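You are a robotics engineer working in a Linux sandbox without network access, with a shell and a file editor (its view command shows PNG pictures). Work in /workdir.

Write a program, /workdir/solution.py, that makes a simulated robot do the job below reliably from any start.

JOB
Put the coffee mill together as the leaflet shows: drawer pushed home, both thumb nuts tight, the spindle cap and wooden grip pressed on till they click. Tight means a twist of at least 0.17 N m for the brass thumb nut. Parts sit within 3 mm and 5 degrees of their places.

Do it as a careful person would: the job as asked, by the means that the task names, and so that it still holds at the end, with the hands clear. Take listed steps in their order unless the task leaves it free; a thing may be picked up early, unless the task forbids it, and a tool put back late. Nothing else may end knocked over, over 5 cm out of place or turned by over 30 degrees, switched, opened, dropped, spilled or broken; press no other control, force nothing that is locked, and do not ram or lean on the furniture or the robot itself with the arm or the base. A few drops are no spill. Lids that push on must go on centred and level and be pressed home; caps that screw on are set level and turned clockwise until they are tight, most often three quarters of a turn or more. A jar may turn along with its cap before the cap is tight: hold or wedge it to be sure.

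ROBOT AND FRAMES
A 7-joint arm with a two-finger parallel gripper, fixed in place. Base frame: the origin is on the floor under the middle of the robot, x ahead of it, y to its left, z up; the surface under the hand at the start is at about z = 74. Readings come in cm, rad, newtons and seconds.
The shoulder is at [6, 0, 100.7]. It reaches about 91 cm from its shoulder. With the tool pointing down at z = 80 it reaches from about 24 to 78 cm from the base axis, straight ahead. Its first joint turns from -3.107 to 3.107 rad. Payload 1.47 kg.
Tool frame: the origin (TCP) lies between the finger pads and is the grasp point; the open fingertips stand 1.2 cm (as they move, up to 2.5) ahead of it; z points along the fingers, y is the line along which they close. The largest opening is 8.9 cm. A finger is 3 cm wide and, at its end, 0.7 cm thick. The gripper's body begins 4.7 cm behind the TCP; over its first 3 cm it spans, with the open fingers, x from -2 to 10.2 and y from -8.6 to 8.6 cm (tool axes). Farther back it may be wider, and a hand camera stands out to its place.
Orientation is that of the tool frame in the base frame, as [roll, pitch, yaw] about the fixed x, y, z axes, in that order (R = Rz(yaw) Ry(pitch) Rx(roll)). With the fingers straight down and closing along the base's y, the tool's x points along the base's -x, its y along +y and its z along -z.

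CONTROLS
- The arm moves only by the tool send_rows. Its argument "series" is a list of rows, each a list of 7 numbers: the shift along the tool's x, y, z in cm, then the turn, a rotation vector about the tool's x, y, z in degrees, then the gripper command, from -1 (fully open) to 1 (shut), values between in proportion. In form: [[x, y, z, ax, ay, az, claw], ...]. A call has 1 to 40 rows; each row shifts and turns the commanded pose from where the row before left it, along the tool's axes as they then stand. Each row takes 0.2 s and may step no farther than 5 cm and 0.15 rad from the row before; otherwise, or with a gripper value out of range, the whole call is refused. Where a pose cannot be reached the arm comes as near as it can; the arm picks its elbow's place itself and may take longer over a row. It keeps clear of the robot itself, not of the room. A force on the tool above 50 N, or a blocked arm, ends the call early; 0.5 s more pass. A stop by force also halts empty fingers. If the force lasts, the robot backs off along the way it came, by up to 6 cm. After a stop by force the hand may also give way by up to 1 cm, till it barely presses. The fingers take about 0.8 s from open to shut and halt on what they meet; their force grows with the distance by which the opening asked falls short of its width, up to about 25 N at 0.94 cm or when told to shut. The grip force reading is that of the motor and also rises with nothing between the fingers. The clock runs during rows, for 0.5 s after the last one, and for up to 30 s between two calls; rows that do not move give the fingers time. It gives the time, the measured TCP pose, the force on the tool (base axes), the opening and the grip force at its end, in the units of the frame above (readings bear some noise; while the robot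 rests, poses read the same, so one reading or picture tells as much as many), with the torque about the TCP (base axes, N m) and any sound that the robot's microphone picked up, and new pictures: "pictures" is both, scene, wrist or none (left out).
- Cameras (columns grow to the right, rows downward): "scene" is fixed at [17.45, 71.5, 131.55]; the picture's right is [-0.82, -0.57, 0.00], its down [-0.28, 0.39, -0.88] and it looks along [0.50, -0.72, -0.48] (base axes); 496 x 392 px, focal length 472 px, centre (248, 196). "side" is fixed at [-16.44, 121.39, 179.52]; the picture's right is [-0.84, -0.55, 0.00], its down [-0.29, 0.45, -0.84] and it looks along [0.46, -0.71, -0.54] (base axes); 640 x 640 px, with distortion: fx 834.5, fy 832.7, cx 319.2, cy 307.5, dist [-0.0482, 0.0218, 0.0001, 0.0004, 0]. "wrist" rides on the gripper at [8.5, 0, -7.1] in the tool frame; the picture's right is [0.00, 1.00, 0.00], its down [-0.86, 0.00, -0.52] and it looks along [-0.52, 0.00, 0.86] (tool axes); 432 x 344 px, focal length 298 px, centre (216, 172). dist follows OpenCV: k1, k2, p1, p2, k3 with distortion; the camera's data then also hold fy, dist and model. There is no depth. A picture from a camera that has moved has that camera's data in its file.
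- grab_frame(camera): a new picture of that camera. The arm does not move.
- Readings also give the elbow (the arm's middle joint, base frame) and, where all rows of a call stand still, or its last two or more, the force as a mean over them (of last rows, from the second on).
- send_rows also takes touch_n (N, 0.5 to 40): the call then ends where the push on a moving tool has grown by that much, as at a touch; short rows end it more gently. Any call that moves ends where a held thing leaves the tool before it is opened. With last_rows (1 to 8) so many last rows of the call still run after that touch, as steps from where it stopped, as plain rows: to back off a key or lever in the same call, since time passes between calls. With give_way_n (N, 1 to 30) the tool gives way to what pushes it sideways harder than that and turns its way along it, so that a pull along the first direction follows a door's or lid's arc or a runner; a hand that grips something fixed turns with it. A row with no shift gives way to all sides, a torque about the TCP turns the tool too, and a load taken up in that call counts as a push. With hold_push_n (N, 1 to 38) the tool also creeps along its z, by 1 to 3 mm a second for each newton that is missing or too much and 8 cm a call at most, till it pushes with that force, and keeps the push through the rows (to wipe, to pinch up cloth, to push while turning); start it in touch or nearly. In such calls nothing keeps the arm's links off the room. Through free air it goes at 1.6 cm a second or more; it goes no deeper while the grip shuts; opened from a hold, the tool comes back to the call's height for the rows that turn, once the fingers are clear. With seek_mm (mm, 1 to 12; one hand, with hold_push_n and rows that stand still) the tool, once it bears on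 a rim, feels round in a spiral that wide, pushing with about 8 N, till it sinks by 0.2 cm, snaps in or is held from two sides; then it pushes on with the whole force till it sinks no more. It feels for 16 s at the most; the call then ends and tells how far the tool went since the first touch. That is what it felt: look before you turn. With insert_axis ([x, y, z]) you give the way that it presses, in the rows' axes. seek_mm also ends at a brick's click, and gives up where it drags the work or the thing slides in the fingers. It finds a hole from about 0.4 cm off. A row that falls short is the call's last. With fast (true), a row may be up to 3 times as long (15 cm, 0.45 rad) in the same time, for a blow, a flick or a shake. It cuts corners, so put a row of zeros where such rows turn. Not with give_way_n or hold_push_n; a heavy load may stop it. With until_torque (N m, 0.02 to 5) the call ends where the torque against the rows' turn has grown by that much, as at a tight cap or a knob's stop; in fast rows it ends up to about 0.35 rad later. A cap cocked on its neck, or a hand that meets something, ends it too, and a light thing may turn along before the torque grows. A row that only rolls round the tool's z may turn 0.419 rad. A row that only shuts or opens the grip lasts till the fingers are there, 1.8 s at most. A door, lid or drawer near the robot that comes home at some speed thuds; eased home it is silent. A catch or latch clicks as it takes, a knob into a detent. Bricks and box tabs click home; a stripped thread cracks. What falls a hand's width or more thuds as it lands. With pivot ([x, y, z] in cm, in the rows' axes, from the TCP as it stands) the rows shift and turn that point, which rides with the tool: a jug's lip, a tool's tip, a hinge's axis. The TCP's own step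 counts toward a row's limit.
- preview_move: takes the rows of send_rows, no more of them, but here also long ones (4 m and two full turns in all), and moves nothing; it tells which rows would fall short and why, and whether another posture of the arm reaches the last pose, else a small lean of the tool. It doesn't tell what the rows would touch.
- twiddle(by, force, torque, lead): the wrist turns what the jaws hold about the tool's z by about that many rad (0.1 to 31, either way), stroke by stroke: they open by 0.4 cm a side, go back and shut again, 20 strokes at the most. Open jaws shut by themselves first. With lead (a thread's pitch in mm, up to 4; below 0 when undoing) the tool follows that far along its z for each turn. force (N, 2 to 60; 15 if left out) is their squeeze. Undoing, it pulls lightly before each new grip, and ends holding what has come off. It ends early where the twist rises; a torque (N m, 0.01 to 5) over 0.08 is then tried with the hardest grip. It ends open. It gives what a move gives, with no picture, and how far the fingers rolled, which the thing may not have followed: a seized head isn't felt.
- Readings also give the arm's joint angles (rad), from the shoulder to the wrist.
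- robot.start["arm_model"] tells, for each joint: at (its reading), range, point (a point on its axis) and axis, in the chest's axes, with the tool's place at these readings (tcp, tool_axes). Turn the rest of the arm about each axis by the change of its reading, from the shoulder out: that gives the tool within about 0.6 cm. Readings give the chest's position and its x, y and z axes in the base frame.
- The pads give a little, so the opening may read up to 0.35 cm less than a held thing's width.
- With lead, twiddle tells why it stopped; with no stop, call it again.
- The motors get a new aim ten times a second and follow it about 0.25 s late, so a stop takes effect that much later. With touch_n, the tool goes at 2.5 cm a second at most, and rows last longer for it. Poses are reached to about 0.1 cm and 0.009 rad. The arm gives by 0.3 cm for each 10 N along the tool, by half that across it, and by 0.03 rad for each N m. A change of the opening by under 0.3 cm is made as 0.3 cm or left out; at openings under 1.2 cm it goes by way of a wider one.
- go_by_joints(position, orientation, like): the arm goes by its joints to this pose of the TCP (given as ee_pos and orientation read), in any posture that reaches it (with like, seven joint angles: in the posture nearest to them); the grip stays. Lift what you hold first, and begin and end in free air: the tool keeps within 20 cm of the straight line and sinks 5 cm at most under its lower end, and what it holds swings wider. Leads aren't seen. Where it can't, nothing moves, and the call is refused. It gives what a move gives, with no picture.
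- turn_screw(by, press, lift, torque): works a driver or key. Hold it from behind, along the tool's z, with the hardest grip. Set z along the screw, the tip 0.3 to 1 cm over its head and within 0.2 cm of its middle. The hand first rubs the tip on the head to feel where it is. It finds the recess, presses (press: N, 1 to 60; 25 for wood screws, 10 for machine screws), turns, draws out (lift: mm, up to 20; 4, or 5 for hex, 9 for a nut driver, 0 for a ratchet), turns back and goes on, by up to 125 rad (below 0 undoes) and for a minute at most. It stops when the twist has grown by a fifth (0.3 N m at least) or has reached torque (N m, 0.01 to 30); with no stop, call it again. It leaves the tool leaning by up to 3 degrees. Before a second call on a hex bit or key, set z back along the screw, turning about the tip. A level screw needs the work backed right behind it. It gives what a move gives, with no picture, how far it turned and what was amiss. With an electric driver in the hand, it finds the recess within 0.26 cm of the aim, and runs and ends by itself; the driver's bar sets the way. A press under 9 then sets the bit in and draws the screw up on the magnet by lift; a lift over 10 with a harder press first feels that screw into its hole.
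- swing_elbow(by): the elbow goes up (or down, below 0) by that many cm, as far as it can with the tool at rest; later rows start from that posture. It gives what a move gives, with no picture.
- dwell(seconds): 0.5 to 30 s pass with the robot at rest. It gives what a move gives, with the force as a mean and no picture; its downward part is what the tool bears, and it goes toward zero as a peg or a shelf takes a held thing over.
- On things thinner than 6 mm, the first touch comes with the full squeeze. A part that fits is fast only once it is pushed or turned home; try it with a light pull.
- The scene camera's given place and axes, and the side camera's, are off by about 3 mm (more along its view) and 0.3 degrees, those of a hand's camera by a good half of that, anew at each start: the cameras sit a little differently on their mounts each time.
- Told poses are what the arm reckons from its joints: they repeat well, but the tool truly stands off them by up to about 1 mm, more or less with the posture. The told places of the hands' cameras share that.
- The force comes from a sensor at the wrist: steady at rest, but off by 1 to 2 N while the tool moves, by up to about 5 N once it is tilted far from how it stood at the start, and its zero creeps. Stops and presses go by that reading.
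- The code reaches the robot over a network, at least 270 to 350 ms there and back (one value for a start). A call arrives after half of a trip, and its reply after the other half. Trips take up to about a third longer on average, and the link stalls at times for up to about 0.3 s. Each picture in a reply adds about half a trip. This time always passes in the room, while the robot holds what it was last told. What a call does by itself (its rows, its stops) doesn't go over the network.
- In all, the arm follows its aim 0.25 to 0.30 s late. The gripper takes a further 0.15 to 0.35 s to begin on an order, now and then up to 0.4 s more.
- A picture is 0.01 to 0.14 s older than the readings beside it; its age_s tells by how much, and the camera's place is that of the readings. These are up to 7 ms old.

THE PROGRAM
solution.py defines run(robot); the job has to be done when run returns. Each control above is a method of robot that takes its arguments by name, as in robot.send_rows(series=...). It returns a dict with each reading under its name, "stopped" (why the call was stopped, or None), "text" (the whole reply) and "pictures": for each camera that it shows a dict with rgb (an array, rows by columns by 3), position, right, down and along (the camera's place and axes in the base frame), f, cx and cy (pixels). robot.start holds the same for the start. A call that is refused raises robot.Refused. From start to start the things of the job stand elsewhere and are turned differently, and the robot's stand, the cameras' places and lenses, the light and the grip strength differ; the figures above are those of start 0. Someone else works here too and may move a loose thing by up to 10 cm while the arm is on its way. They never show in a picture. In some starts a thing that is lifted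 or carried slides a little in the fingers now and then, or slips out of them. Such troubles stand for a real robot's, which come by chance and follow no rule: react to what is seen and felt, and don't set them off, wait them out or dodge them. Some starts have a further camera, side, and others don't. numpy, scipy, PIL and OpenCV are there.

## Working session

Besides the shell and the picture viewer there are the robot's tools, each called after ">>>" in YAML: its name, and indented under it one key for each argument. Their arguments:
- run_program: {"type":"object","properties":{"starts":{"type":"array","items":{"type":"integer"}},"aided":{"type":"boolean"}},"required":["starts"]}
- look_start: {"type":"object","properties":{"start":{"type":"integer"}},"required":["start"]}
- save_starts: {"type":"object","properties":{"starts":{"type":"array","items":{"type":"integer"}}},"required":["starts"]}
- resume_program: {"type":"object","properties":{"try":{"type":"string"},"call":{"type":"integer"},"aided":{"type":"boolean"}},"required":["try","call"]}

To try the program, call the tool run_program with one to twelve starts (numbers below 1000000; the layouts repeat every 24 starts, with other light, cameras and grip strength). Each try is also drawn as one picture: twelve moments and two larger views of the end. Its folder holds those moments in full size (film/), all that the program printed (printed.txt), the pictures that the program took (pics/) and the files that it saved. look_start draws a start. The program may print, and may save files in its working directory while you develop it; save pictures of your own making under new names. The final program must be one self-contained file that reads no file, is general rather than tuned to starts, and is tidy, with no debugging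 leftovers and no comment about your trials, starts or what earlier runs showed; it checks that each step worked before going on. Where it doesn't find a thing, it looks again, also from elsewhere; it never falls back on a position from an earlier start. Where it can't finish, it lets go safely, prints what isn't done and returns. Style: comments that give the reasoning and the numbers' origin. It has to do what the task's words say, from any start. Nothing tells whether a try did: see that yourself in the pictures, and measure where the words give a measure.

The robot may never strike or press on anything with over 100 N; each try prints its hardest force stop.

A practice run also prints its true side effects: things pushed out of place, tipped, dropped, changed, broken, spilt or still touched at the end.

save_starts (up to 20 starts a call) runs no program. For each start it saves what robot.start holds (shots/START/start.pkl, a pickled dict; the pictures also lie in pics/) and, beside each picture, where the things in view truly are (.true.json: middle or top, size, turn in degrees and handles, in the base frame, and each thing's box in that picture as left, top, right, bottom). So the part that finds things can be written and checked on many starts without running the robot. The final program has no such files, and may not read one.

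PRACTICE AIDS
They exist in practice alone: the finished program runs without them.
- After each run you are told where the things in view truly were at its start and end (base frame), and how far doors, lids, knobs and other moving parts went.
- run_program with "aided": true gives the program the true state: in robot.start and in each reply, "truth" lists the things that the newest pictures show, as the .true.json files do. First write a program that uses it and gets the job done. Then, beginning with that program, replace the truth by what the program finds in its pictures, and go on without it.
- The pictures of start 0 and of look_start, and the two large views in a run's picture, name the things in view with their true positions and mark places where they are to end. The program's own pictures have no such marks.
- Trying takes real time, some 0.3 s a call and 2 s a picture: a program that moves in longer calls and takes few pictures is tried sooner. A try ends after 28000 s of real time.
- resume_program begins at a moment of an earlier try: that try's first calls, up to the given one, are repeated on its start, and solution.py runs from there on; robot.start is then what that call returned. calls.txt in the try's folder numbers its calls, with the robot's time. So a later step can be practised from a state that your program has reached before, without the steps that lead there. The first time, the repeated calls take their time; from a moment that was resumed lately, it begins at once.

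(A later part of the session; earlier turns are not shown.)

```bash
cd /workdir; cat src/a_base.py src/b_arm.py
```

```text
"""Put the coffee mill together as its leaflet shows.

Every thing of the job has a small solid model.  The wrist camera's sharp edges
are fitted to these models, which tells where a part lies, how it sits in the
fingers and whether it has gone home; the same models keep the hand clear of
the other things.  Lengths are in cm, angles in degrees, joint angles in rad,
and a pose is a 4 x 4 matrix in the robot's base frame.
"""
import itertools
from collections import namedtuple
from functools import cached_property, lru_cache

import cv2
import numpy as np
from scipy import ndimage
from scipy.spatial import cKDTree
from scipy.spatial.transform import Rotation

cv2.setNumThreads(1)

TABLE = 74.0                    # the table's top, from the task
X, Y, Z = np.eye(3)


# ---------------------------------------------------------------- poses

def shift(x=0.0, y=0.0, z=0.0):
    pose = np.eye(4)
    pose[:3, 3] = x, y, z
    return pose


def turn(axis, degrees, about=(0, 0, 0)):
    """A turn round an axis that runs through the point `about`."""
    pose = np.eye(4)
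    pose[:3, :3] = cv2.Rodrigues(unit(axis) * np.radians(degrees))[0]
    pose[:3, 3] = about - pose[:3, :3] @ about
    return pose


def nudge(step, about=(0, 0, 0)):
    """Six numbers as a pose: a shift, and a rotation vector (rad) at `about`."""
    pose = np.eye(4)
    pose[:3, :3] = cv2.Rodrigues(np.array(step[3:6], float))[0]
    pose[:3, 3] = step[:3] + about - pose[:3, :3] @ about
    return pose


def inverse(pose):
    return np.linalg.inv(pose)


def carry(pose, points):
    """Points in a pose's frame, given in the frame that the pose stands in."""
    return np.asarray(points, float) @ pose[:3, :3].T + pose[:3, 3]


def length(vectors):
    return np.linalg.norm(vectors, axis=-1)


def unit(vectors):
    vectors = np.asarray(vectors, float)
    return vectors / np.maximum(length(vectors), 1e-12)[..., None]


def rotation_vector(matrices):
    return Rotation.from_matrix(matrices[..., :3, :3]).as_rotvec()


def angle_between(a, b):
    return np.degrees(np.arccos(np.clip(np.sum(unit(a) * unit(b), -1), -1, 1)))


def heading(vector):
    return float(np.degrees(np.arctan2(vector[1], vector[0])))


def wrap(degrees, period=360.0):
    return (degrees + period / 2) % period - period / 2


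def hand_down(yaw=0.0, pitch=0.0):
    """Fingers down, the camera on the side that `yaw` points to; a pitch
    swings the fingertips toward that side."""
    return turn(Z, yaw) @ turn(Y, -pitch) @ np.diag([1.0, -1, -1, 1])


class Trouble(Exception):
    """A step did not go as planned; the message says what was seen or felt."""


# ---------------------------------------------------------------- the arm

WIDEST = 8.89                   # the fingers' largest opening


def finger_reach(opening):
    """How far the fingertips stand ahead of the TCP.  They swing on links, so
    this changes with the opening; measured by touching the table."""
    return float(np.interp(opening, [0, 1.1, 2.2, 3.6, 5.3, 7.07, WIDEST],
                           [2.47, 2.54, 2.57, 2.45, 2.25, 1.87, 1.25]))


class Arm:
    """The robot's controls in terms of poses, and the arm's kinematics."""

    def __init__(self, robot):
        self.robot = robot
        model = {key: np.array(value, float)
                 for key, value in robot.start["arm_model"].items()}
        chest = shift(*robot.start["chest position"])
        chest[:3, :3] = np.transpose(robot.start["chest axes"])
        self.zero, self.limits = model["at"], model["range"]
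        self.pivots = carry(chest, model["point"])
        self.axes = unit(model["axis"] @ chest[:3, :3].T)
        tool = shift(*model["tcp"])
        tool[:3, :3] = Rotation.from_matrix(model["tool_axes"].T).as_matrix()
        self.tool = chest @ tool
        self.shoulder = self.pivots[1]
        self.claw, self.clicked = -1.0, False
        self.read(robot.start)
        self.aim = self.pose

    def read(self, reply):
        self.pose = shift(*reply["ee_pos"])
        self.pose[:3, :3] = Rotation.from_euler("xyz", reply["orientation"]).as_matrix()
        self.joints = np.array(reply["joint angles"], float)
        self.opening = reply["opening"]
        self.force = np.array(reply["contact_force"], float)  #D
        self.twist = reply["moment"][2]
        self.stopped = reply["stopped"] or ""
        self.text = reply["text"]
        for line in self.text.splitlines():
            if line.startswith("heard") and ("snap" in line or "pop" in line):
                self.clicked = line.rfind("snap") > line.rfind("pop")   # a push fit pops as it comes off

    def call(self, control, **arguments):
        try:
            self.read(getattr(self.robot, control)(**arguments))
        except self.robot.Refused as refusal:
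            raise Trouble(f"{control} was refused: {refusal}") from None

    def forward(self, joints):
        """Tool poses, and each joint's pivot and axis, for rows of joint angles."""
        joints = np.atleast_2d(joints)
        link = np.tile(np.eye(4), (len(joints), 1, 1))
        pivots, axes = [], []
        for pivot, axis, angle in zip(self.pivots, self.axes, (joints - self.zero).T):
            pivots.append(link[:, :3, :3] @ pivot + link[:, :3, 3])
            axes.append(link[:, :3, :3] @ axis)
            step = np.tile(np.eye(4), (len(joints), 1, 1))
            step[:, :3, :3] = Rotation.from_rotvec(np.outer(angle, axis)).as_matrix()
            step[:, :3, 3] = pivot - step[:, :3, :3] @ pivot
            link = link @ step
        return link @ self.tool, np.stack(pivots, 1), np.stack(axes, 1)

    def solve(self, poses):
        """Joint angles for tool poses, and which of them can be reached.  The
        third joint stays at zero, which keeps the elbow up, away from the table."""
        poses = np.reshape(poses, (-1, 4, 4))
        wrist = poses[:, :3, 3] - 22 * poses[:, :3, 2] - self.shoulder
        joints = np.tile([0, 0.2, 0, 1.3, 0, 1.1, 0], (len(poses), 1))
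        joints[:, 0] = np.arctan2(wrist[:, 1], wrist[:, 0])
        rest = np.swapaxes(self.forward(joints)[0], 1, 2)[:, :3, :3] @ poses[:, :3, :3]
        joints[:, 6] = np.arctan2(rest[:, 1, 0] - rest[:, 0, 1], rest[:, 0, 0] + rest[:, 1, 1])
        todo = np.arange(len(poses))
        for _ in range(40):     # damped least squares; 30 cm weigh as much as 1 rad
            now, pivots, axes = self.forward(joints[todo])
            miss = np.c_[(poses[todo, :3, 3] - now[:, :3, 3]) / 30, rotation_vector(
                poses[todo, :3, :3] @ np.swapaxes(now[:, :3, :3], 1, 2))]
            slope = np.concatenate([np.cross(axes, now[:, None, :3, 3] - pivots) / 30, axes], 2)
            slope[:, 2] = 0
            step = (slope @ np.linalg.solve(np.swapaxes(slope, 1, 2) @ slope + 1e-3 * np.eye(6),
                                            miss[..., None]))[..., 0]
            joints[todo] += step / np.maximum(1, np.abs(step).max(1) / 0.4)[:, None]
            todo = todo[length(miss) > 5e-4]
            if not len(todo):
                break
        joints[:, 6] = wrap(joints[:, 6], 2 * np.pi)
        reached = ((joints > self.limits[:, 0] + 0.06) & (joints < self.limits[:, 1] - 0.06)).all(1)
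        reached &= (joints[:, 3] > 0.62) & (joints[:, 3] < 2.9)     # the elbow is straight at 0.4
        reached &= np.abs(joints[:, 4]) < 1.9                       # the wrist is not flipped over
        reached[todo] = False
        return joints, reached

    def jump(self, goal):
        """Go through free air, straight in the joints.  A swing of over 0.8 rad is
        split, since the tool has to keep within 20 cm of a straight line."""
        count = int(np.abs(goal - self.joints)[:6].max() / 0.8) + 1
        for joints in np.linspace(self.joints, goal, count + 1)[1:]:
            pose = self.forward(joints)[0][0]
            self.call("go_by_joints", position=pose[:3, 3].tolist(), like=joints.tolist(),
                      orientation=Rotation.from_matrix(pose[:3, :3]).as_euler("xyz").tolist())
            self.aim = self.pose
            self.asked = pose  #D
            if self.stopped:
                return False
        return True

    def rows(self, start, goal, step, degrees):
        """Rows for a straight move, in even steps no longer than those given."""
        way = goal[:3, 3] - start[:3, 3]
        spin = rotation_vector(start[:3, :3].T @ goal[:3, :3])
        count = int(max(1, np.ceil(length(way) / step), np.ceil(np.degrees(length(spin)) / degrees)))
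        frames = start[:3, :3] @ Rotation.from_rotvec(np.outer(range(count), spin / count)).as_matrix()
        return [[*(way / count @ frame), *np.degrees(spin / count), self.claw] for frame in frames]

    def send(self, rows, **options):
        self.call("send_rows", series=np.array(rows, float).tolist(), **options)

    def glide(self, *goals, step=3.0, degrees=7.0, **options):
        """Move straight through poses, with one step length for all or one for each.  Rows add up
        from the commanded pose, not the measured one, so that is tracked in `aim`.  True if not stopped."""
        start = self.aim
        rows = [row for leg in zip((start,) + goals, goals, np.broadcast_to(step, len(goals)))
                for row in self.rows(*leg, degrees)]
        for first in range(0, len(rows), 40):
            self.send(rows[first:first + 40], **options)
            if self.stopped or "out of reach" in self.text:
                self.aim = self.pose
                return False
        LOG("   glide", len(rows), "miss", self.pose[:3, 3] - goals[-1][:3, 3], np.degrees(rotation_vector(inverse(goals[-1]) @ self.pose)), *(["after jump", start[:3, 3] - self.asked[:3, 3]] if getattr(self, "asked", None) is not None else [])); self.asked = None  #D
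        self.aim = self.pose if "hold_push_n" in options else goals[-1]
        return True

    def grip(self, opening):
        """Bring the fingers to an opening; 0 is the full squeeze."""
        self.claw = float(np.clip(1 - 2 * opening / WIDEST, -1, 1))
        self.send([[0, 0, 0, 0, 0, 0, self.claw]])
```

```bash
cd /workdir; cat src/i_handle.py
```

```text
# ---------------------------------------------------------------- handling things

TOUCH = 4.0                     # N; the force reading wanders by 1 to 2 N while the tool moves
LIFT = 3.0                      # frees a part from the boards' pegs and from the spindle's holder


class Handler(Scout):
    """Takes parts, sets them down, and shifts the mill."""

    def push(self, goal, step=0.1, force=TOUCH):
        """Move till something is met.  A stop may be mere noise, so a second push has to confirm it."""
        for attempt in range(5):
            start = self.arm.pose
            if self.move(goal, step=step, touch_n=force):
                return True
            if attempt and length(self.arm.pose[:3, 3] - start[:3, 3]) < 0.08:
                break
            step = min(step, 0.15)
        return length(self.arm.pose[:3, 3] - goal[:3, 3]) < 0.08

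    def take(self, part, grasp, start, views, lift):
        """Close the fingers on a part, lift it, and look how it sits in them."""
        arm, part.pose = self.arm, start
        arm.grip(grasp.opening)
        self.travel(backed(start @ grasp.tool, HOVER))
        view, others = self.look(), self.things(part)
        before, seen = score(part, views, others), len(view.outline(part, others)) > 30
        fit(part, views + [view], others, (0.3, 0.3, 0.2, 3, 3, 3 if part.spins else 0.001), start, reaches=(3, 2, 1.5))
        LOG("take", part.name, round(before, 2), round(score(part, [view], others), 2), seen, part.middle - carry(start, part.shape.middle))  #D
        SHOW("take_" + part.name, [view], [part], others)  #D
        if seen and score(part, [view], others) < 0.4 * before:
            raise Trouble(f"the {part.name} is no longer where it was seen")
        tool = part.pose @ grasp.tool
        if not (self.push(backed(tool, 1.2), 0.5) and self.push(tool, 0.2)) and length(arm.pose[:3, 3] - tool[:3, 3]) > 0.25:
            self.move(backed(arm.aim, HOVER))
            raise Trouble(f"the fingers met something on their way to the {part.name}")
        arm.grip(0)
        LOG("grip", arm.opening, grasp.width, (inverse(tool) @ arm.pose)[:3, 3])  #D
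        if abs(arm.opening - grasp.width) > 0.35:
            width = arm.opening
            part.phantoms += [part.middle] * (width < 0.25)
            self.release(max(grasp.opening, width + 0.6))
            raise Trouble(f"the fingers closed to {width:.1f} cm on the {part.name}, not to {grasp.width:.1f}")
        # The pads centre the part between them; along them it stays where it was.
        self.held, self.grasp, self.gauged, part.seat = part, grasp, True, None
        self.hold = shift(*(inverse(arm.pose) @ tool)[:3, 3] * [1, 0, 1]) @ inverse(grasp.tool)
        if not self.push(raised(arm.aim, lift), 0.5, 12):
            self.release()
            raise Trouble(f"the {part.name} is caught on something")
        view = self.look()      # so far its place is equally unsure in all directions
        self.gauge(view, np.cross(part.middle - view.camera[:3, 3], view.tool[:3, 1]))
        sunk = (carry(start, part.shape.skin) + lift)[:, 2].min() - carry(part.pose, part.shape.skin)[:, 2].min()
        if sunk > 0.7:          # it may still be on its peg
            self.push(raised(arm.aim, sunk * Z), 0.5, 12)

    def gauge(self, view, way=Z, threaded=False):
        """Find how the held part sits between the pads.  It can only slide along them and swing round
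        the line on which they close.  One picture can't tell a shift along its line of sight, so the `way`
        in which the part may be a little off is given.  A long slide is sought the way that it would fall."""
        part, tool, others = self.held, view.tool, self.things()
        pinch = carry(self.grasp.tool, (finger_reach(self.grasp.width) - 0.6) * Z)

        def axes(way):
            across = unit(np.cross(tool[:3, 1], way))
            return np.transpose([across, tool[:3, 1], np.cross(across, tool[:3, 1])])

        def refined(pose, way, slide, swing):
            guess = Thing(part.shape, pose)
            fit(guess, [view], others, (0.001, 0.1, slide, rock, swing, rock), axes(way), reaches, True, pinch)
            return *evidence(guess, [view], others, True), guess.pose

        start, rock, reaches = tool @ self.hold, 1, (3, 2, 1.5)
        if part.shape is HOPPER:        # the pads roll on its curved wall
            rock, reaches = 3, (7, 5, 3, 2, 1.5)
            start = max((refined(turn(tool[:3, 0], roll, carry(start, pinch)) @ start, way, 0.15, 2)
                         for roll in range(-9, 10, 3)), key=first)[2]
        shown, total, kept = refined(start, way, 0.15, 1.5)
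        across, _, down = axes(Z).T
        offsets = lattice(3.5, 0.12, across, down)
        bias = 0.12 * np.sqrt(2 * np.abs(offsets @ across) + 0.15 * np.abs(offsets @ down))
        rough = []
        for swing in () if threaded else range(-100, 101, 4):
            swung = turn(tool[:3, 1], swing, carry(start, pinch)) @ start
            scores = view.sweep(part.shape, swung, offsets, True) - bias - 0.001 * abs(swing)
            rough.append((scores.max(), swing, shift(*offsets[scores.argmax()]) @ swung))
        # Some edge of the room always fits a part that is seen edge-on, so a slide has to be clearly better.
        found = [(shown / total, kept)]
        for _, swing, guess in sorted(rough, key=first)[-4:]:
            shown, own, guess = refined(guess, Z, 0.3, 3)
            found.append((shown / max(own, 0.8 * total) - 0.12 - 0.003 * min(abs(swing), 40), guess))
        worth, pose = max(found, key=first)
        change = inverse(tool) @ pose @ inverse(self.hold)  #D
        LOG("gauge", part.name, [round(f[0], 2) for f in found], carry(pose, pinch) - carry(tool @ self.hold, pinch), np.degrees(rotation_vector(change)), self.arm.opening)  #D
        self.hold, part.pose, self.gauged = inverse(tool) @ pose, pose, worth > 0.2
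        SHOW("gauge_" + part.name, [view], [part], others, True)  #D

    def release(self, opening=None):
        """Open the fingers and draw them straight back."""
        self.held = None
        self.arm.grip(opening or self.grasp.opening)
        self.move(backed(self.arm.aim, 1.5), step=0.5)
        self.move(backed(self.arm.aim, HOVER - 1.5))

    def rests(self, part, reserved):
        """Poses in which a part could be let go over a free spot of the table, each with a cost.  Upright is
        best.  A round part that has to lie is so turned that a hand leaning by 55 degrees gets at its top."""
        spots = np.c_[GRID[::4, ::4].reshape(-1, 2), np.full(GRID[::4, ::4, 0].size, TABLE + 0.5)]
        away = length((spots - self.arm.shoulder)[:, :2])
        spots = spots[(away > (34 if tilt_of(part.pose) < 30 else 44)) & (away < 58) & (spots[:, 0] > 37)]
        room = clearance(dots(spots)[:, None], self.things(part) + reserved, False, part.shape.radius + 6)
        spot = spots[np.argmax(8 * room - length(spots - part.middle) + 30 * (length((spots - part.middle)[:, :2]) > 4))]
        yaws, drops = np.arange(0, 360, 20), (0, 0.4, 0.9)
        ways = [(turn(Z, yaw), drop, 6 * drop) for yaw in (yaws if part.spins else [0]) for drop in drops
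                if part.shape is not SPINDLE]
        if part.spins:          # it falls flat when it is let go
            ways += [(turn(Z, yaw) @ turn(axis, lean), 0, 12 + abs(lean) / 3)
                     for yaw in yaws for axis in (X, Y) for lean in (-65, -35, 35, 65)]
        else:
            planner, hands = self.planner(part), np.array([shift(*spot + 2.7 * Z) @ hand_down(yaw + 180, 55) for yaw in yaws])
            retake = planner.awkwardness(hands) + planner.crowding(ways_in(hands), 4) + planner.stretching(ways_in(hands))
            ways += [(turn(Z, yaws[k]) @ turn(Y, lean), drop, min(retake[k], 30) + 6 + 6 * drop + 10 * part.moves)
                     for k in np.argsort(retake)[:6] for lean in (part.lies, 90)[:1 + (part.lies < 70)] for drop in drops]
        poses, costs = [], []
        for attitude, drop, cost in ways:
            for pose in part.alike(attitude @ shift(*-part.shape.middle)):
                poses.append(shift(*spot[:2], TABLE + drop - carry(pose, part.shape.skin)[:, 2].min()) @ pose)
                costs.append(cost)
        return np.array(poses), np.array(costs, float)

    def put_down(self, reserved=()):
        """Set the held part down on a free spot."""
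        part = self.held
        grasp = Grasp(inverse(self.hold), self.grasp.width, self.grasp.opening)
        poses, costs = self.rests(part, list(reserved))
        planner = self.planner()
        for drop in (0, 0.6, 1.5):      # the fingers may reach lower than the part
            tools = raised(poses, drop * Z) @ grasp.tool
            cost, number = planner.cheapest(grasp, tools, costs + planner.awkwardness(tools), LIFT * Z)
            if np.isfinite(cost):
                break
        else:
            raise Trouble(f"there is no place to put the {part.name} down")
        LOG("put_down", part.name, carry(poses[number], part.shape.middle), round(tilt_of(poses[number])), drop, round(cost, 1))  #D
        self.travel(raised(tools[number], (LIFT + (1 if self.gauged else 1.5 * part.shape.size)) * Z))
        self.gauge(self.look())
        tool = raised(poses[number], drop * Z) @ inverse(self.hold)
        if angle_between(tool[:3, 2], self.arm.pose[:3, 2]) > 10:   # it has swung on the way; better let it topple
            tool = raised(self.arm.aim, (TABLE + drop - carry(part.pose, part.shape.skin)[:, 2].min()) * Z)
        if self.push(raised(tool, 0.7 * Z), 0.4):
            self.push(raised(tool, -0.5 * Z), 0.15)
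        self.release()

    def set_aside(self, part, views, reserved=(), lift=LIFT * Z):
        plan = self.planner(part).carrying(part, lift, *self.rests(part, list(reserved)), LIFT * Z, 90)
        if plan is None:
            return self.rake(part)
        self.take(part, *plan[:2], views, lift)
        self.put_down(reserved)
        part.moves += 1

    def rake(self, part):
        """The fingers can't get round a part: set their shut tips on it, and draw it to where there is more room."""
        skin, planner = carry(part.pose, part.shape.skin), self.planner(part)
        top = skin[skin[:, 2] > skin[:, 2].max() - 0.15].mean(0)
        ways = np.array([3.5 * turn(Z, angle)[:3, 0] for angle in range(0, 360, 15)])
        tools = np.array([shift(*top) @ hand_down(yaw) @ shift(x, 0, -finger_reach(0))
                          for yaw in range(0, 360, 15) for x in (0, -1, 1)])
        paths = np.array([[[backed(tool, 3), tool, raised(tool, way / 2), raised(tool, way)] for tool in tools] for way in ways])
        costs = planner.awkwardness(tools) + planner.crowding(paths.reshape(-1, 4, 4, 4), 0).reshape(len(ways), -1)
        for share in (0.15, 0.4, 0.7, 1):   # the part had better not run into anything, nor into the mill
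            costs -= 3 * clearance(dots((skin + share * ways[:, None] + 0.2 * Z).reshape(-1, 3)).reshape(len(ways), -1, 4),
                                   [thing for thing in planner.things if thing not in self.boards], False)[:, None]
        costs += np.random.default_rng(part.moves).random(costs.shape)      # a second try goes another way
        above, tool, _, end = paths.reshape(-1, 4, 4, 4)[costs.argmin()]
        if np.isinf(costs.min()) or np.isinf(planner.stretching(np.array([[above, tool, end]]))[0]):
            raise Trouble(f"the fingers can't get at the {part.name}")
        part.moves += 1
        self.arm.grip(0)
        self.travel(above)
        if not self.push(backed(tool, -0.5), 0.2):
            self.move(raised(self.arm.aim, end[:3, 3] - tool[:3, 3]), step=0.2, hold_push_n=4)
        self.move(backed(self.arm.aim, HOVER))
        part.pose = raised(part.pose, (end[:3, 3] - tool[:3, 3]) / 2)

    def ways_for_mill(self, home, stuck):
        """The best way to slide the mill home: aside from its neighbours, to a spot where it can
        turn, round, and into place.  Gives the way's poses and the parts that are in it."""
        start = np.r_[self.mill.pose[:2, 3], heading(self.mill.pose[:3, 0])]
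        end = np.r_[home[:2, 3], start[2] + wrap(heading(home[:3, 0]) - start[2])]
        corners = np.array([[start, start + aside, [*via, start[2]], [*via, end[2]], end] for aside in lattice(3, 1.5)
                            for via in end[:2] + list(itertools.product((3, 0, -3, -6, -9, -12, -15), (0, -2, 2)))])
        ways = np.concatenate([np.linspace(corners[:, leg], corners[:, leg + 1], count, axis=1)
                               for leg, count in enumerate((3, 8, 13, 6))], 1)
        costs = 0.1 * length(np.diff(corners[..., :2], axis=1)).sum(1)
        cos, sin = np.cos(np.radians(ways[..., 2:])), np.sin(np.radians(ways[..., 2:]))
        blocked = {}
        for thing in self.things(self.mill):
            points = carry(thing.pose, thing.shape.skin)
            points = points[length(points[:, :2] - (start + end)[:2] / 2) < 36]
            if not len(points):
                continue
            x, y = (points[::len(points) // 90 + 1, k] - ways[..., k, None] for k in (0, 1))
            gaps = np.maximum(np.abs(x * cos + y * sin) - 8.8, np.abs(y * cos - x * sin + 0.25) - 8.0).min(-1)
            if thing in self.parts:     # at the end it must leave the fingers room, and the drawer its lane
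                lane = np.maximum(np.abs(x * cos + y * sin) - 8, np.abs(y * cos - x * sin + 16) - 9)[:, -1].min(-1)
                blocked[thing] = (gaps.min(1) < np.minimum(1.0, gaps[:, 0] - 0.15)) | (gaps[:, -1] < 1.8) | (lane < 0)
                costs += blocked[thing] * (40 if thing in stuck else 4)
            else:
                costs += 6 * np.maximum(0, np.minimum(0.8, gaps[:, 0]) - gaps.min(1))
        best = costs.argmin()
        LOG("mill way", corners[best].round(1).tolist(), round(costs[best], 1), [part.name for part in blocked if blocked[part][best]])  #D
        way = [start]
        for corner in corners[best, 1:]:    # the mill twists in the fingers, so it is looked at every 3 cm or 15 degrees
            way += list(np.linspace(way[-1], corner, 1 + int(np.ceil(np.abs((corner - way[-1]) / (3, 3, 15)).max() - 0.1)))[1:])
        return ([shift(x, y, TABLE) @ turn(Z, yaw) for x, y, yaw in way if abs(yaw - start[2]) < 125],
                [part for part in blocked if blocked[part][best]])

    def drag_mill(self, way):
        """Clamp the wall between the mill's well and its front or back, and slide the mill along."""
        arm, planner = self.arm, self.planner(self.mill)
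        clamps = np.array([shift(0, side * 4.2, 10.35) @ hand_down(yaw) for side in (1, -1) for yaw in (0, 180)])
        tools = np.array(way) @ clamps[:, None]
        joints, reached = arm.solve(tools)
        wrist = np.unwrap(joints[:, 6].reshape(len(clamps), -1))
        costs = np.abs(wrist).max(1) + planner.crowding(tools, 5.8) + 10 * ~reached.reshape(len(clamps), -1).all(1)
        clamp = clamps[costs.argmin()]
        arm.grip(5.8)
        self.travel(backed(self.mill.pose @ clamp, HOVER))
        if not (self.refit_mill([self.look()]) and self.push(self.mill.pose @ clamp, 0.4)):
            self.move(backed(arm.aim, HOVER))
            raise Trouble("the fingers did not get into the mill's well")
        arm.grip(0)
        LOG("clamp", arm.opening)  #D
        for goal in way[1:] + way[-1:]:
            grasp = inverse(self.mill.pose) @ arm.aim
            went = arm.glide(goal @ grasp, step=1.0, degrees=5)
            self.place_mill(arm.pose @ inverse(grasp))
            self.mill.pose = shift(*self.mill.pose[:2, 3], TABLE) @ turn(Z, heading(self.mill.pose[:3, 0]))
            found = self.search_mill([view := self.look()], 1.8, 18)
            if not (found and went) or angle_between((self.mill.pose @ clamp)[:3, 0], arm.pose[:3, 0]) > 23:
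                break           # twisted any farther, the wall would lever the fingers open
            SHOW("drag", [view], [self.mill], self.things())  #D
            LOG("drag", self.mill.pose[:2, 3] - goal[:2, 3], round(wrap(heading(self.mill.pose[:3, 0]) - heading(goal[:3, 0]))), "lag", np.degrees(rotation_vector(inverse(self.mill.pose @ clamp) @ arm.pose))[2].round(), arm.opening, arm.force)  #D
        arm.glide(self.mill.pose @ clamp, step=0.5, degrees=5, touch_n=10)      # take the twist out of the grip
        self.release(6.0)

    def bring_mill(self):
        """Slide the mill to where the arm reaches all round it: between the boards,
        50 cm from the shoulder, with the drawer's opening toward the robot."""
        home = shift(self.arm.shoulder[0] + 50, np.mean([board.middle[1] for board in self.boards]), TABLE) @ turn(Z, -90)
        stuck = []
        for _ in range(14):
            try:
                way, blockers = self.ways_for_mill(home, stuck)
                blockers = [part for part in blockers if part not in stuck]
                if blockers:
                    stuck.append(part := blockers[0])
                    lane = [Thing(DRAWER, home @ shift(0, -y)) for y in (16, 22)]
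                    self.set_aside(part, self.find(part), [Thing(MILL, pose) for pose in (*way, home)] + lane)
                    stuck.pop()
                elif length(self.mill.pose[:3, 3] - home[:3, 3]) > 2.2 or angle_between(self.mill.pose[:3, 0], home[:3, 0]) > 8:
                    self.drag_mill(way)
                    self.check_mill()
                    stuck = []
                else:
                    return
            except Trouble as trouble:
                self.recover(trouble)
        raise Trouble("the mill could not be brought within reach")

    def let_go(self):
        """Set the held part down: on a free spot if one will do, and else on whatever is below it."""
        try:
            self.put_down()
        except Trouble:
            if not self.held:
                raise
            self.push(raised(self.arm.aim, (TABLE - self.arm.aim[2, 3]) * Z), 0.3)
            self.release()

    def recover(self, trouble):
        """Get back to empty fingers in free air, with the mill's place known."""
        print("Trying again:", trouble)
        LOG("TROUBLE", trouble)  #D
        for remedy in [self.let_go] * bool(self.held) + [self.check_mill]:
            try:
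                remedy()
            except Trouble as again:
                print("Trying again:", again)
                LOG("TROUBLE", again)  #D
```

```bash
cd /workdir; cat src/j_job.py
```

```text
# ---------------------------------------------------------------- the job

# Where to try when a part misses an opening: the openings catch it from about 0.15 cm off.
PECKS = np.array([(0, 0, 0)] * 2 + [radius * turn(Z, angle)[:3, 0] for radius, angles in (
    (0.16, (0, 180, 60, 240, 120, 300)), (0.32, (0, 180, 45, 225, 135, 315, 90, 270))) for angle in angles])
# How far mounted parts can stray, as `doubt` of a fit: the spindle leans on its foot, and the crank turns with it.
PLAY = {"spindle": (0.06, 0.06, 0.001, 3, 3, 0.001), "crank": (0.1, 0.1, 0.1, 1, 1.5, 5)}
SLIDING = (0.15, 0.15, 0.001, 0.001, 0.001, 0.001)
SAG = shift(z=0.09) @ turn(Y, 4)    # the crank hangs in the play of its hexagon
SEATED = 0.22                       # the task allows 0.3 cm


class Job(Handler):
    """The steps of the leaflet."""

    def mounted(self, name):
        return next(part for part in self.parts if part.name == name and part.seat is not None)

    def frame(self, guide):
        """The mill's frame as it would be if a mounted part sat exactly in its seat."""
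        return self.mill.pose if guide == "mill" else self.mounted(guide).pose @ inverse(self.mounted(guide).seat)

    def refit_guide(self, guide, views):
        """Fit the mill, and the part on it that the next one has to fit, if enough of them shows."""
        others = self.things() + [self.held] * bool(self.held)
        if not self.refit_mill(views) and evidence(self.mill, views, others)[1] > 600 * len(views):
            raise Trouble("the mill is not where it was")
        if guide == "mill":
            return
        part = self.mounted(guide)
        seat, starts = self.mill.pose @ part.seat, [part.pose]
        end = {"spindle": SPINDLE_END, "crank": CRANK_END}.get(guide, part.shape)
        others.remove(part)
        if sum(len(view.outline(Thing(end, part.pose), others)) for view in views) < 40:
            return
        if guide == "spindle":          # till the bush is on, its end can be 1.5 cm to any side
            x, y, _ = (inverse(seat) @ best_shift(end, seat, views, lattice(1.7, 0.08))[1])[:3, 3] / 12
            starts.append(seat @ nudge(np.array([0, 0, 0, -y, x, 0])))
        if guide == "crank":
            starts.append(max((best_shift(CRANK, seat @ turn(Z, yaw) @ SAG, views, lattice(0.15, 0.15))
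                               for yaw in np.arange(-90, 90, 1.5)), key=first)[1])
        guesses = [Thing(part.shape, start) for start in starts]
        scores = [fit(guess, views, others, PLAY.get(guide, SLIDING), self.mill.pose, (4, 2.5, 2, 1.5), pivot=np.zeros(3))
                  for guess in guesses]
        if max(scores) > 0.33:          # one picture has to speak clearly for a jump
            part.pose = guesses[np.argmax(scores - 0.1 / len(views) ** 2 * np.arange(len(scores)))].pose
        LOG("guide", guide, np.round(scores, 2), (inverse(self.mill.pose) @ part.pose @ inverse(part.seat) @ shift(z=19))[:3, 3], np.degrees(rotation_vector(inverse(self.mill.pose) @ self.frame(guide))))  #D

    def sight_crank(self):
        """Look where the crank points.  Gives its angle from the leaflet's direction."""
        self.refit_guide("crank", self.look_at(self.mounted("crank"), 3))
        return heading((inverse(self.mill.pose) @ self.frame("crank"))[:3, 0])

    def work(self, poses, force=3.0):
        """Move the held part through poses while it is pressed lightly down."""
        self.move(*poses, step=0.1, degrees=2, hold_push_n=force, insert_axis=(-self.arm.aim[2, :3]).tolist())

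    def circle(self, radius):
        """Free a part that hangs on an edge."""
        start = self.arm.aim
        self.work([raised(start, radius * turn(Z, angle)[:3, 0]) for angle in range(0, 720, 45)] + [start])

    def wriggle(self):
        """Twist the crank till its hexagon meets the spindle's; the two have 9 degrees of play to either side."""
        for angles in ((16, -16, 0), (28, 0)):
            self.work([turn(Z, angle, self.held.pose[:3, 3]) @ self.arm.aim for angle in angles], 4)

    def caught(self, way):
        """Whether the held part is on a pin, which stops it both along a way and against it."""
        start = self.arm.aim
        for side in (1, -1):
            free = self.push(raised(start, 0.55 * side * way))
            LOG("caught?", not free, (self.arm.pose[:3, 3] - start[:3, 3]) @ way, self.arm.force)  #D
            self.move(start, step=0.2)
            if free:
                return False
        return True

    def lower(self, step, goal):
        """Bring the held part down through its gates to a goal in the mill's frame.  Part and gate
        are fitted in the same picture, so the errors of the camera and of the arm drop out."""
        arm, part = self.arm, self.held
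        middle = carry(goal, part.shape.middle)[2]
        floor = step.seat[2, 3] + middle - carry(step.seat, part.shape.middle)[2]

        def tool_at(gate, height, peck=PECKS[0]):
            frame, aside = self.frame(gate.guide), gate.aside * step.seat[:3, 1] + (height - floor) * Z
            if gate.guide == "spindle":     # the part follows its lean, but stays level
                frame = raised(self.mill.pose, carry(frame, height * Z) - carry(self.mill.pose, height * Z))
            return shift(*peck) @ frame @ shift(*aside) @ goal @ inverse(self.hold)

        def foot(gate):
            frame = self.mill.pose if gate.guide == "spindle" else self.frame(gate.guide)
            return carry(inverse(frame), part.middle)[2] - middle + floor

        def sight(gate, known_height=False):
            view = self.look()
            self.gauge(view, np.cross(view.tool[:3, 1], Z) if known_height else Z,
                       threaded=gate != step.gates[0] and step.gates[0].guide == "spindle")
            self.refit_guide(gate.guide, [view])
            SHOW("sight_" + part.name, [view], [part, self.mill] + [p for p in self.parts if p.seat is not None and p.name == gate.guide], self.things() + [part], True)  #D
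            room = self.planner().crowding(tool_at(gate, floor + 0.4)[None, None], self.grasp.width)[0]
            if np.isinf(room) or not self.gauged:
                raise Trouble(f"the {part.name} has slid too far in the fingers")

        def through(gate, peck, circling):
            """Try a spot.  A fastener goes on only a little way, so it is felt for sideways."""
            inside, deep = max(gate.height - 0.4, floor + 0.17), max(gate.height - 0.7, floor - 0.3)
            if self.push(tool_at(gate, gate.height + 0.4, peck), 0.4):
                self.push(tool_at(gate, deep, peck))
            if circling and foot(gate) > inside:
                self.circle(0.11)
                self.push(tool_at(gate, deep, peck))
            LOG("gate", gate.height, int(circling), round(foot(gate), 2), arm.force, (inverse(self.frame(gate.guide) @ step.seat) @ part.pose)[:2, 3])  #D
            if not step.proud:
                return foot(gate) < inside
            return foot(gate) < gate.height + 0.1 and self.caught(self.frame(gate.guide)[:3, 0])

        self.travel(tool_at(step.gates[0], step.gates[0].height + 2.2))
        for gate, below in zip(step.gates, [gate.height + 0.6 for gate in step.gates[1:]] + [floor]):
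            for number, peck in enumerate(PECKS):
                error = foot(gate) - gate.height
                rested = number % 7 == 1 and abs(error) < 0.35
                if rested:          # resting on the gate tells how deep the part sits in the fingers
                    self.hold = inverse(arm.pose) @ raised(part.pose, -error * Z)
                if number:
                    back = 2.2 if number % 7 == 1 and gate == step.gates[0] else 0.6
                    self.move(raised(arm.aim, (back + max(0, -error)) * Z), step=0.4)
                if not number or number % 7 == 1:
                    sight(gate, rested)
                if through(gate, peck, number > 0):
                    break
            else:
                raise Trouble(f"the {part.name} does not go into its place")
            end = below - 0.35 * (below == floor)
            if below < foot(gate) - 0.6:
                self.push(tool_at(gate, below + 0.4, peck), 0.3)
            if foot(gate) > below - 0.1:
                self.push(tool_at(gate, end, peck))
            for radius in (0.12, 0.22):
                LOG("stall?", round(foot(gate), 2), round(below, 2), arm.force)  #D
                if foot(gate) < below + 0.17:
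                    break
                self.wriggle() if part.name == "crank" else self.circle(radius)
                self.push(tool_at(gate, end))
        LOG("lowered", round(foot(gate), 2), round(floor, 2), arm.force)  #D

    def slide_in(self, step):
        """Set the drawer's far end on the mill's foot, which leads into the opening, and slide it in."""
        def tool_at(out, up, nose, aside=0.0):
            return (self.mill.pose @ step.seat @ shift(aside, -out, up)
                    @ turn(X, -nose, DRAWER.bounds[1]) @ inverse(self.hold))

        self.travel(tool_at(12.1, 2.5, 2))
        self.gauge(self.look())
        self.push(tool_at(12.1, 0.6, 2), 0.4)
        for up, aside in itertools.product((-0.08, 0.12), (0, 0.2, -0.2, 0.4, -0.4)):
            self.move(tool_at(11.9, up, 2, aside), step=0.2)
            entered = self.push(tool_at(10.3, up, 1.5, aside), 0.12, 5)
            LOG("drawer", up, aside, entered, carry(inverse(self.mill.pose), self.held.pose[:3, 3]), self.arm.force)  #D
            if entered:
                self.push(tool_at(DRAWER_OUT, 0.05, 0.3, aside / 2), 0.3, 6)
                LOG("drawer", carry(inverse(self.mill.pose), self.held.pose[:3, 3]), self.arm.force)  #D
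                if carry(inverse(self.mill.pose @ step.seat), self.held.pose[:3, 3])[1] > -DRAWER_OUT - 1:
                    return
        self.move(tool_at(12.1, 0.1, 2), tool_at(12.1, 3, 2), step=0.5)
        raise Trouble("the drawer does not go into its opening")

    def push_drawer(self, part, step):
        """Ease the drawer home with the edge of the shut fingers on its knob."""
        def tool_at(out):
            return (self.mill.pose @ step.seat @ shift(0, -4.7 - out, 1.75 + finger_reach(0)) @ hand_down(90))

        out = length(part.pose[:3, 3] - (self.mill.pose @ step.seat)[:3, 3])
        self.arm.grip(0)
        self.travel(backed(tool_at(out + 1), HOVER))
        if self.push(tool_at(out + 1), 0.5):
            self.push(tool_at(0.8), 0.3, 8)
            self.push(tool_at(-0.5), 0.08, 8)   # the mill itself slides at about 14 N
            LOG("pushed", (inverse(tool_at(0)) @ self.arm.pose)[:3, 3], self.arm.force)  #D
        self.move(self.arm.aim @ shift(-1))
        self.move(backed(self.arm.aim, HOVER + 2))

    def tighten(self, part, step):
        """Run the nut down its stud in strokes of the wrist, till two of them in a row end at the torque.
        The thread advances about 0.1 cm a turn, so it takes some eight strokes."""
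        arm, stud = self.arm, carry(self.mill.pose, step.seat[:3, 3])
        bearing = heading(stud - arm.shoulder) + 150

        def tool_at(tips):
            return shift(*stud[:2], tips + finger_reach(2.4)) @ hand_down(bearing)

        def spin(angle, **options):
            return arm.glide(*(arm.aim @ turn(Z, share * angle / 3) for share in (1, 2, 3)), degrees=20, **options)

        tips = max(part.pose[2, 3] + 0.1, stud[2] + 0.35)   # they stay clear of the bridge
        arm.grip(3.6)
        self.travel(backed(tool_at(tips), HOVER))
        self.refit_guide("mill", [self.look()])
        stud, stops = carry(self.mill.pose, step.seat[:3, 3]), 0
        if not self.push(tool_at(tips), 0.3):
            self.move(backed(arm.aim, HOVER))
            raise Trouble("the fingers met something on their way to the nut")
        for stroke in range(16):
            arm.grip(0)
            # Weak fingers slip on the nut at about 0.2 N m, so after a while less is asked.
            torque, zero = TIGHT + (0.035 if stroke < 10 else 0.012), arm.twist
            spin(300, until_torque=torque, **({"hold_push_n": 3} if not stroke else {}))
            stops = stops + 1 if "torque grew" in arm.stopped or abs(arm.twist - zero) > torque else 0
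            LOG("stroke", stroke, stops, arm.opening, arm.pose[:3, 3] - stud, arm.force, round(arm.twist - zero, 3))  #D
            if stops == 2:
                break
            arm.grip(3.5)
            spin(wrap(heading(arm.aim[:3, 0]) - bearing + 150) - 150)
            tips = max(tips - 0.09, stud[2] + 0.35)
            arm.glide(tool_at(tips))
        self.release(3.6)
        if stops < 2:
            raise Trouble("the nut has not come tight")

    def press(self, part, step):
        """Press on the part's top with the shut fingertips, harder and harder till it clicks."""
        arm, top = self.arm, carry(part.pose, part.shape.bounds[1, 2] * Z)
        tool = shift(*top + finger_reach(0) * Z) @ hand_down(heading(top - arm.shoulder))
        if arm.clicked:
            return
        arm.grip(0)
        self.travel(backed(tool, 3))
        self.push(backed(tool, 0.5), 0.4)
        self.push(backed(tool, -0.8))
        for force in (8, 14, 20, 26, 32, 38):
            arm.send([[0, 0, 0, 0, 0, 0, 1]] * 12, hold_push_n=force)
            LOG("press", force, arm.pose[:3, 3] - tool[:3, 3], arm.force, arm.clicked)  #D
            if arm.clicked:
                break
        else:                   # a push fit may need 45 N; plain rows stop by themselves at 50
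            arm.send([[0, 0, 0.1, 0, 0, 0, 1]] * 8)
        arm.aim = arm.pose
        self.move(backed(tool, 0.5), step=0.3)
        self.move(backed(tool, 4))
        if not arm.clicked:
            raise Trouble(f"the {part.name} has not clicked")

    def examine(self, part, step):
        """Look at a part on the mill, from more sides if in doubt.  Gives how far short of
        its seat it is; one that is out of line counts as loose, and one not seen as lost."""
        guide, views = step.gates[-1].guide if step.gates else "mill", []
        # The smaller the part, the less a fit tells of its lean; on the spindle it leans along.
        slant = max(10 * (guide in PLAY or part.name in PLAY), 2.5 + 14 / part.shape.size)
        for count in (2, 4):
            views = self.look_at(part, count, views=views)
            self.refit_guide("spindle" if guide == "burr" else guide, views)    # the bridge will hide the spindle
            seat, others = self.frame(guide) @ step.seat, self.things(part)
            way, found = seat[:3, 2] if step.gates else -seat[:3, 1], []
            for start in (part.pose, best_shift(part.shape, seat, views, np.arange(-0.2, 9, 0.1)[:, None] * way)[1]):
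                guess = Thing(part.shape, start)
                found.append((fit(guess, views, others, (0.4, 0.4, 0.4, 5, 5, 5 if part.spins else 0.001), start), guess.pose))
            worth, pose = max(found, key=first)
            error = carry(pose, part.shape.middle * Z) - carry(seat, part.shape.middle * Z)
            short, aside = error @ way, length(np.cross(error, way))
            askew = max(angle_between(pose[:3, k], seat[:3, k]) for k in ((0, 2) if part.name == "lid" else (2,)))
            LOG("examine", part.name, [round(f[0], 2) for f in found], "short %.2f aside %.2f askew %.1f" % (short, aside, askew))  #D
            SHOW("examine_" + part.name, views, [Thing(part.shape, pose)], others)  #D
            if worth > 0.47 and aside < (1 if part.name in ("spindle", "drawer") else 0.38) and askew < slant:
                # All but the two with play rest flat, whatever the fit's noise says.
                part.pose = pose if part.name in PLAY else raised(seat, carry(pose, part.shape.middle) - carry(seat, part.shape.middle))
                return short
        if worth < FAIR:
            part.lose()
            raise Trouble(f"the {part.name} is not to be seen in its place")
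        part.pose, part.seat = pose, None
        raise Trouble(f"the {part.name} is not in line with its place")

    def mount(self, part, step):
        """Take a loose part and put it on the mill.  If no grasp does for both, it is first moved to a handier spot."""
        if step.name == "grip":
            self.sight_crank()
        views, frame = self.find(part), self.frame("crank" if step.name == "grip" else "mill")
        seat, lift = frame @ step.seat, LIFT * Z
        error = part.middle - carry(seat, part.shape.middle)
        if length(error) < 0.15 and angle_between(part.alike(part.pose)[:, :3, 2], Z).min() < 10:
            part.seat, part.pose = step.seat, seat      # it has slid into its seat by itself
            return
        if step.gates:
            if length(error[:2]) < 1.5:                 # it hangs above its seat
                lift = max(LIFT, TABLE + step.gates[0].height + 1 - carry(part.pose, part.shape.skin)[:, 2].min()) * Z
            entry = (step.gates[0].height - step.seat[2, 3] + 2.2) * Z
            drops = sorted({0, step.drop})
            goals = np.concatenate([part.alike(raised(seat, (step.proud + drop) * Z)) for drop in drops])
            costs = np.repeat(drops, len(goals) // len(drops)) * 2
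        else:
            entry, goals, costs = (DRAWER_OUT - 12) * seat[:3, 1], (seat @ shift(0, -DRAWER_OUT))[None], 0
        planner = Planner(self.arm, [Thing(SPINDLE, self.mill.pose @ thing.seat) if thing.shape is SPINDLE and thing.seat is not None
                                     else thing for thing in self.things(part)])    # a leaning spindle gives way
        plan = planner.carrying(part, lift, goals, costs, entry)
        LOG("plan", part.name, round(planner.cost, 1), plan and (round(plan[0].cost, 1), round(angle_between((plan[1] @ plan[0].tool)[:3, 2], -Z)), round(angle_between((plan[2] @ plan[0].tool)[:3, 2], -Z))))  #D
        if plan is None:
            return self.set_aside(part, views, lift=lift)
        self.arm.clicked = False
        self.take(part, *plan[:2], views, lift)
        try:
            self.lower(step, inverse(frame) @ plan[2]) if step.gates else self.slide_in(step)
        except Trouble:
            if self.held and step.gates and length(part.middle[:2] - seat[:2, 3]) < 6:     # straight up and off again
                lowest = carry(part.pose, part.shape.skin)[:, 2].min()
                self.push(raised(self.arm.aim, max(0, TABLE + step.gates[0].height + 1.5 - lowest) * Z), 0.4, 12)
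            raise
        self.release()
        # From here on its pose is kept close to the seat's, whichever way round it went on.
        part.seat, part.pose = step.seat, raised(seat, part.middle - carry(seat, part.shape.middle))

    def do(self, step):
        """Carry out a step, and look that it has worked."""
        finish = {"drawer": self.push_drawer, "nut": self.tighten, "cap": self.press, "grip": self.press}.get(step.name)
        seat = carry(self.mill.pose, step.seat[:3, 3])
        started = step.gates[0].height - step.seat[2, 3] + 0.1 if step.gates else 7
        part = min((part for part in self.parts if part.name == step.name and part.seat is None),
                   key=lambda part: 999 if part.pose is None else length(part.middle - seat))
        for _ in range(12):
            try:
                if part.seat is None:
                    self.mount(part, step)
                if part.seat is None:
                    continue
                short, fast = self.examine(part, step), False
                if finish and short < started:
                    finish(part, step)
                    short, fast = self.examine(part, step), bool(step.proud)
                if short < SEATED * (1 + fast):     # a click or the torque tells more than a picture
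                    return
                part.seat = part.seat if fast or step.name == "drawer" else None
                raise Trouble(f"the {part.name} is {short:.1f} cm short of its seat")
            except Trouble as trouble:
                self.recover(trouble)
        raise Trouble(f"the {part.name} did not get into its place")

    def aim_crank(self):
        """Pressing the cap and the grip may have turned the crank.  Lead it back with the fingers loosely round the grip."""
        def tool_at(angle):
            return self.mill.pose @ turn(Z, angle) @ shift(THROW, 0, 19.3 + finger_reach(3.1)) @ hand_down()

        for _ in range(3):
            angle = self.sight_crank()
            grip = self.mounted("grip")
            grip.pose = self.frame("crank") @ grip.seat
            if abs(angle) < 2.5:
                return
            self.arm.grip(4.8)
            self.travel(backed(tool_at(angle), HOVER))
            if self.push(tool_at(angle), 0.4):
                self.arm.grip(3.1)      # the gap to either side is worth a degree
                self.move(*map(tool_at, np.linspace(angle, -np.sign(angle), 6)), step=0.3, touch_n=10)
                grip.pose = self.mill.pose @ SAG @ grip.seat
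            self.release(4.8)
        raise Trouble("the crank does not point as in the leaflet")

    def withdraw(self):
        """Leave the hand empty and well above the mill."""
        try:
            if self.held:
                self.let_go()
            self.travel(shift(self.arm.shoulder[0] + 36, 0, 110) @ hand_down())
            self.arm.grip(WIDEST)
        except Trouble as trouble:
            print("The hand stays where it is:", trouble)


def run(robot):
    job, steps = Job(robot), list(STEPS)
    try:
        job.take_stock()
        job.bring_mill()
        while steps:
            CHECKPOINT(job, steps)  #D
            job.do(steps[0])
            steps.pop(0)
        job.aim_crank()
        print("The mill is put together.")
    except Trouble as trouble:
        print(f"Stopped: {trouble}.  Not done:", ", ".join(step.name for step in steps) or "the crank's direction")
    job.withdraw()
```

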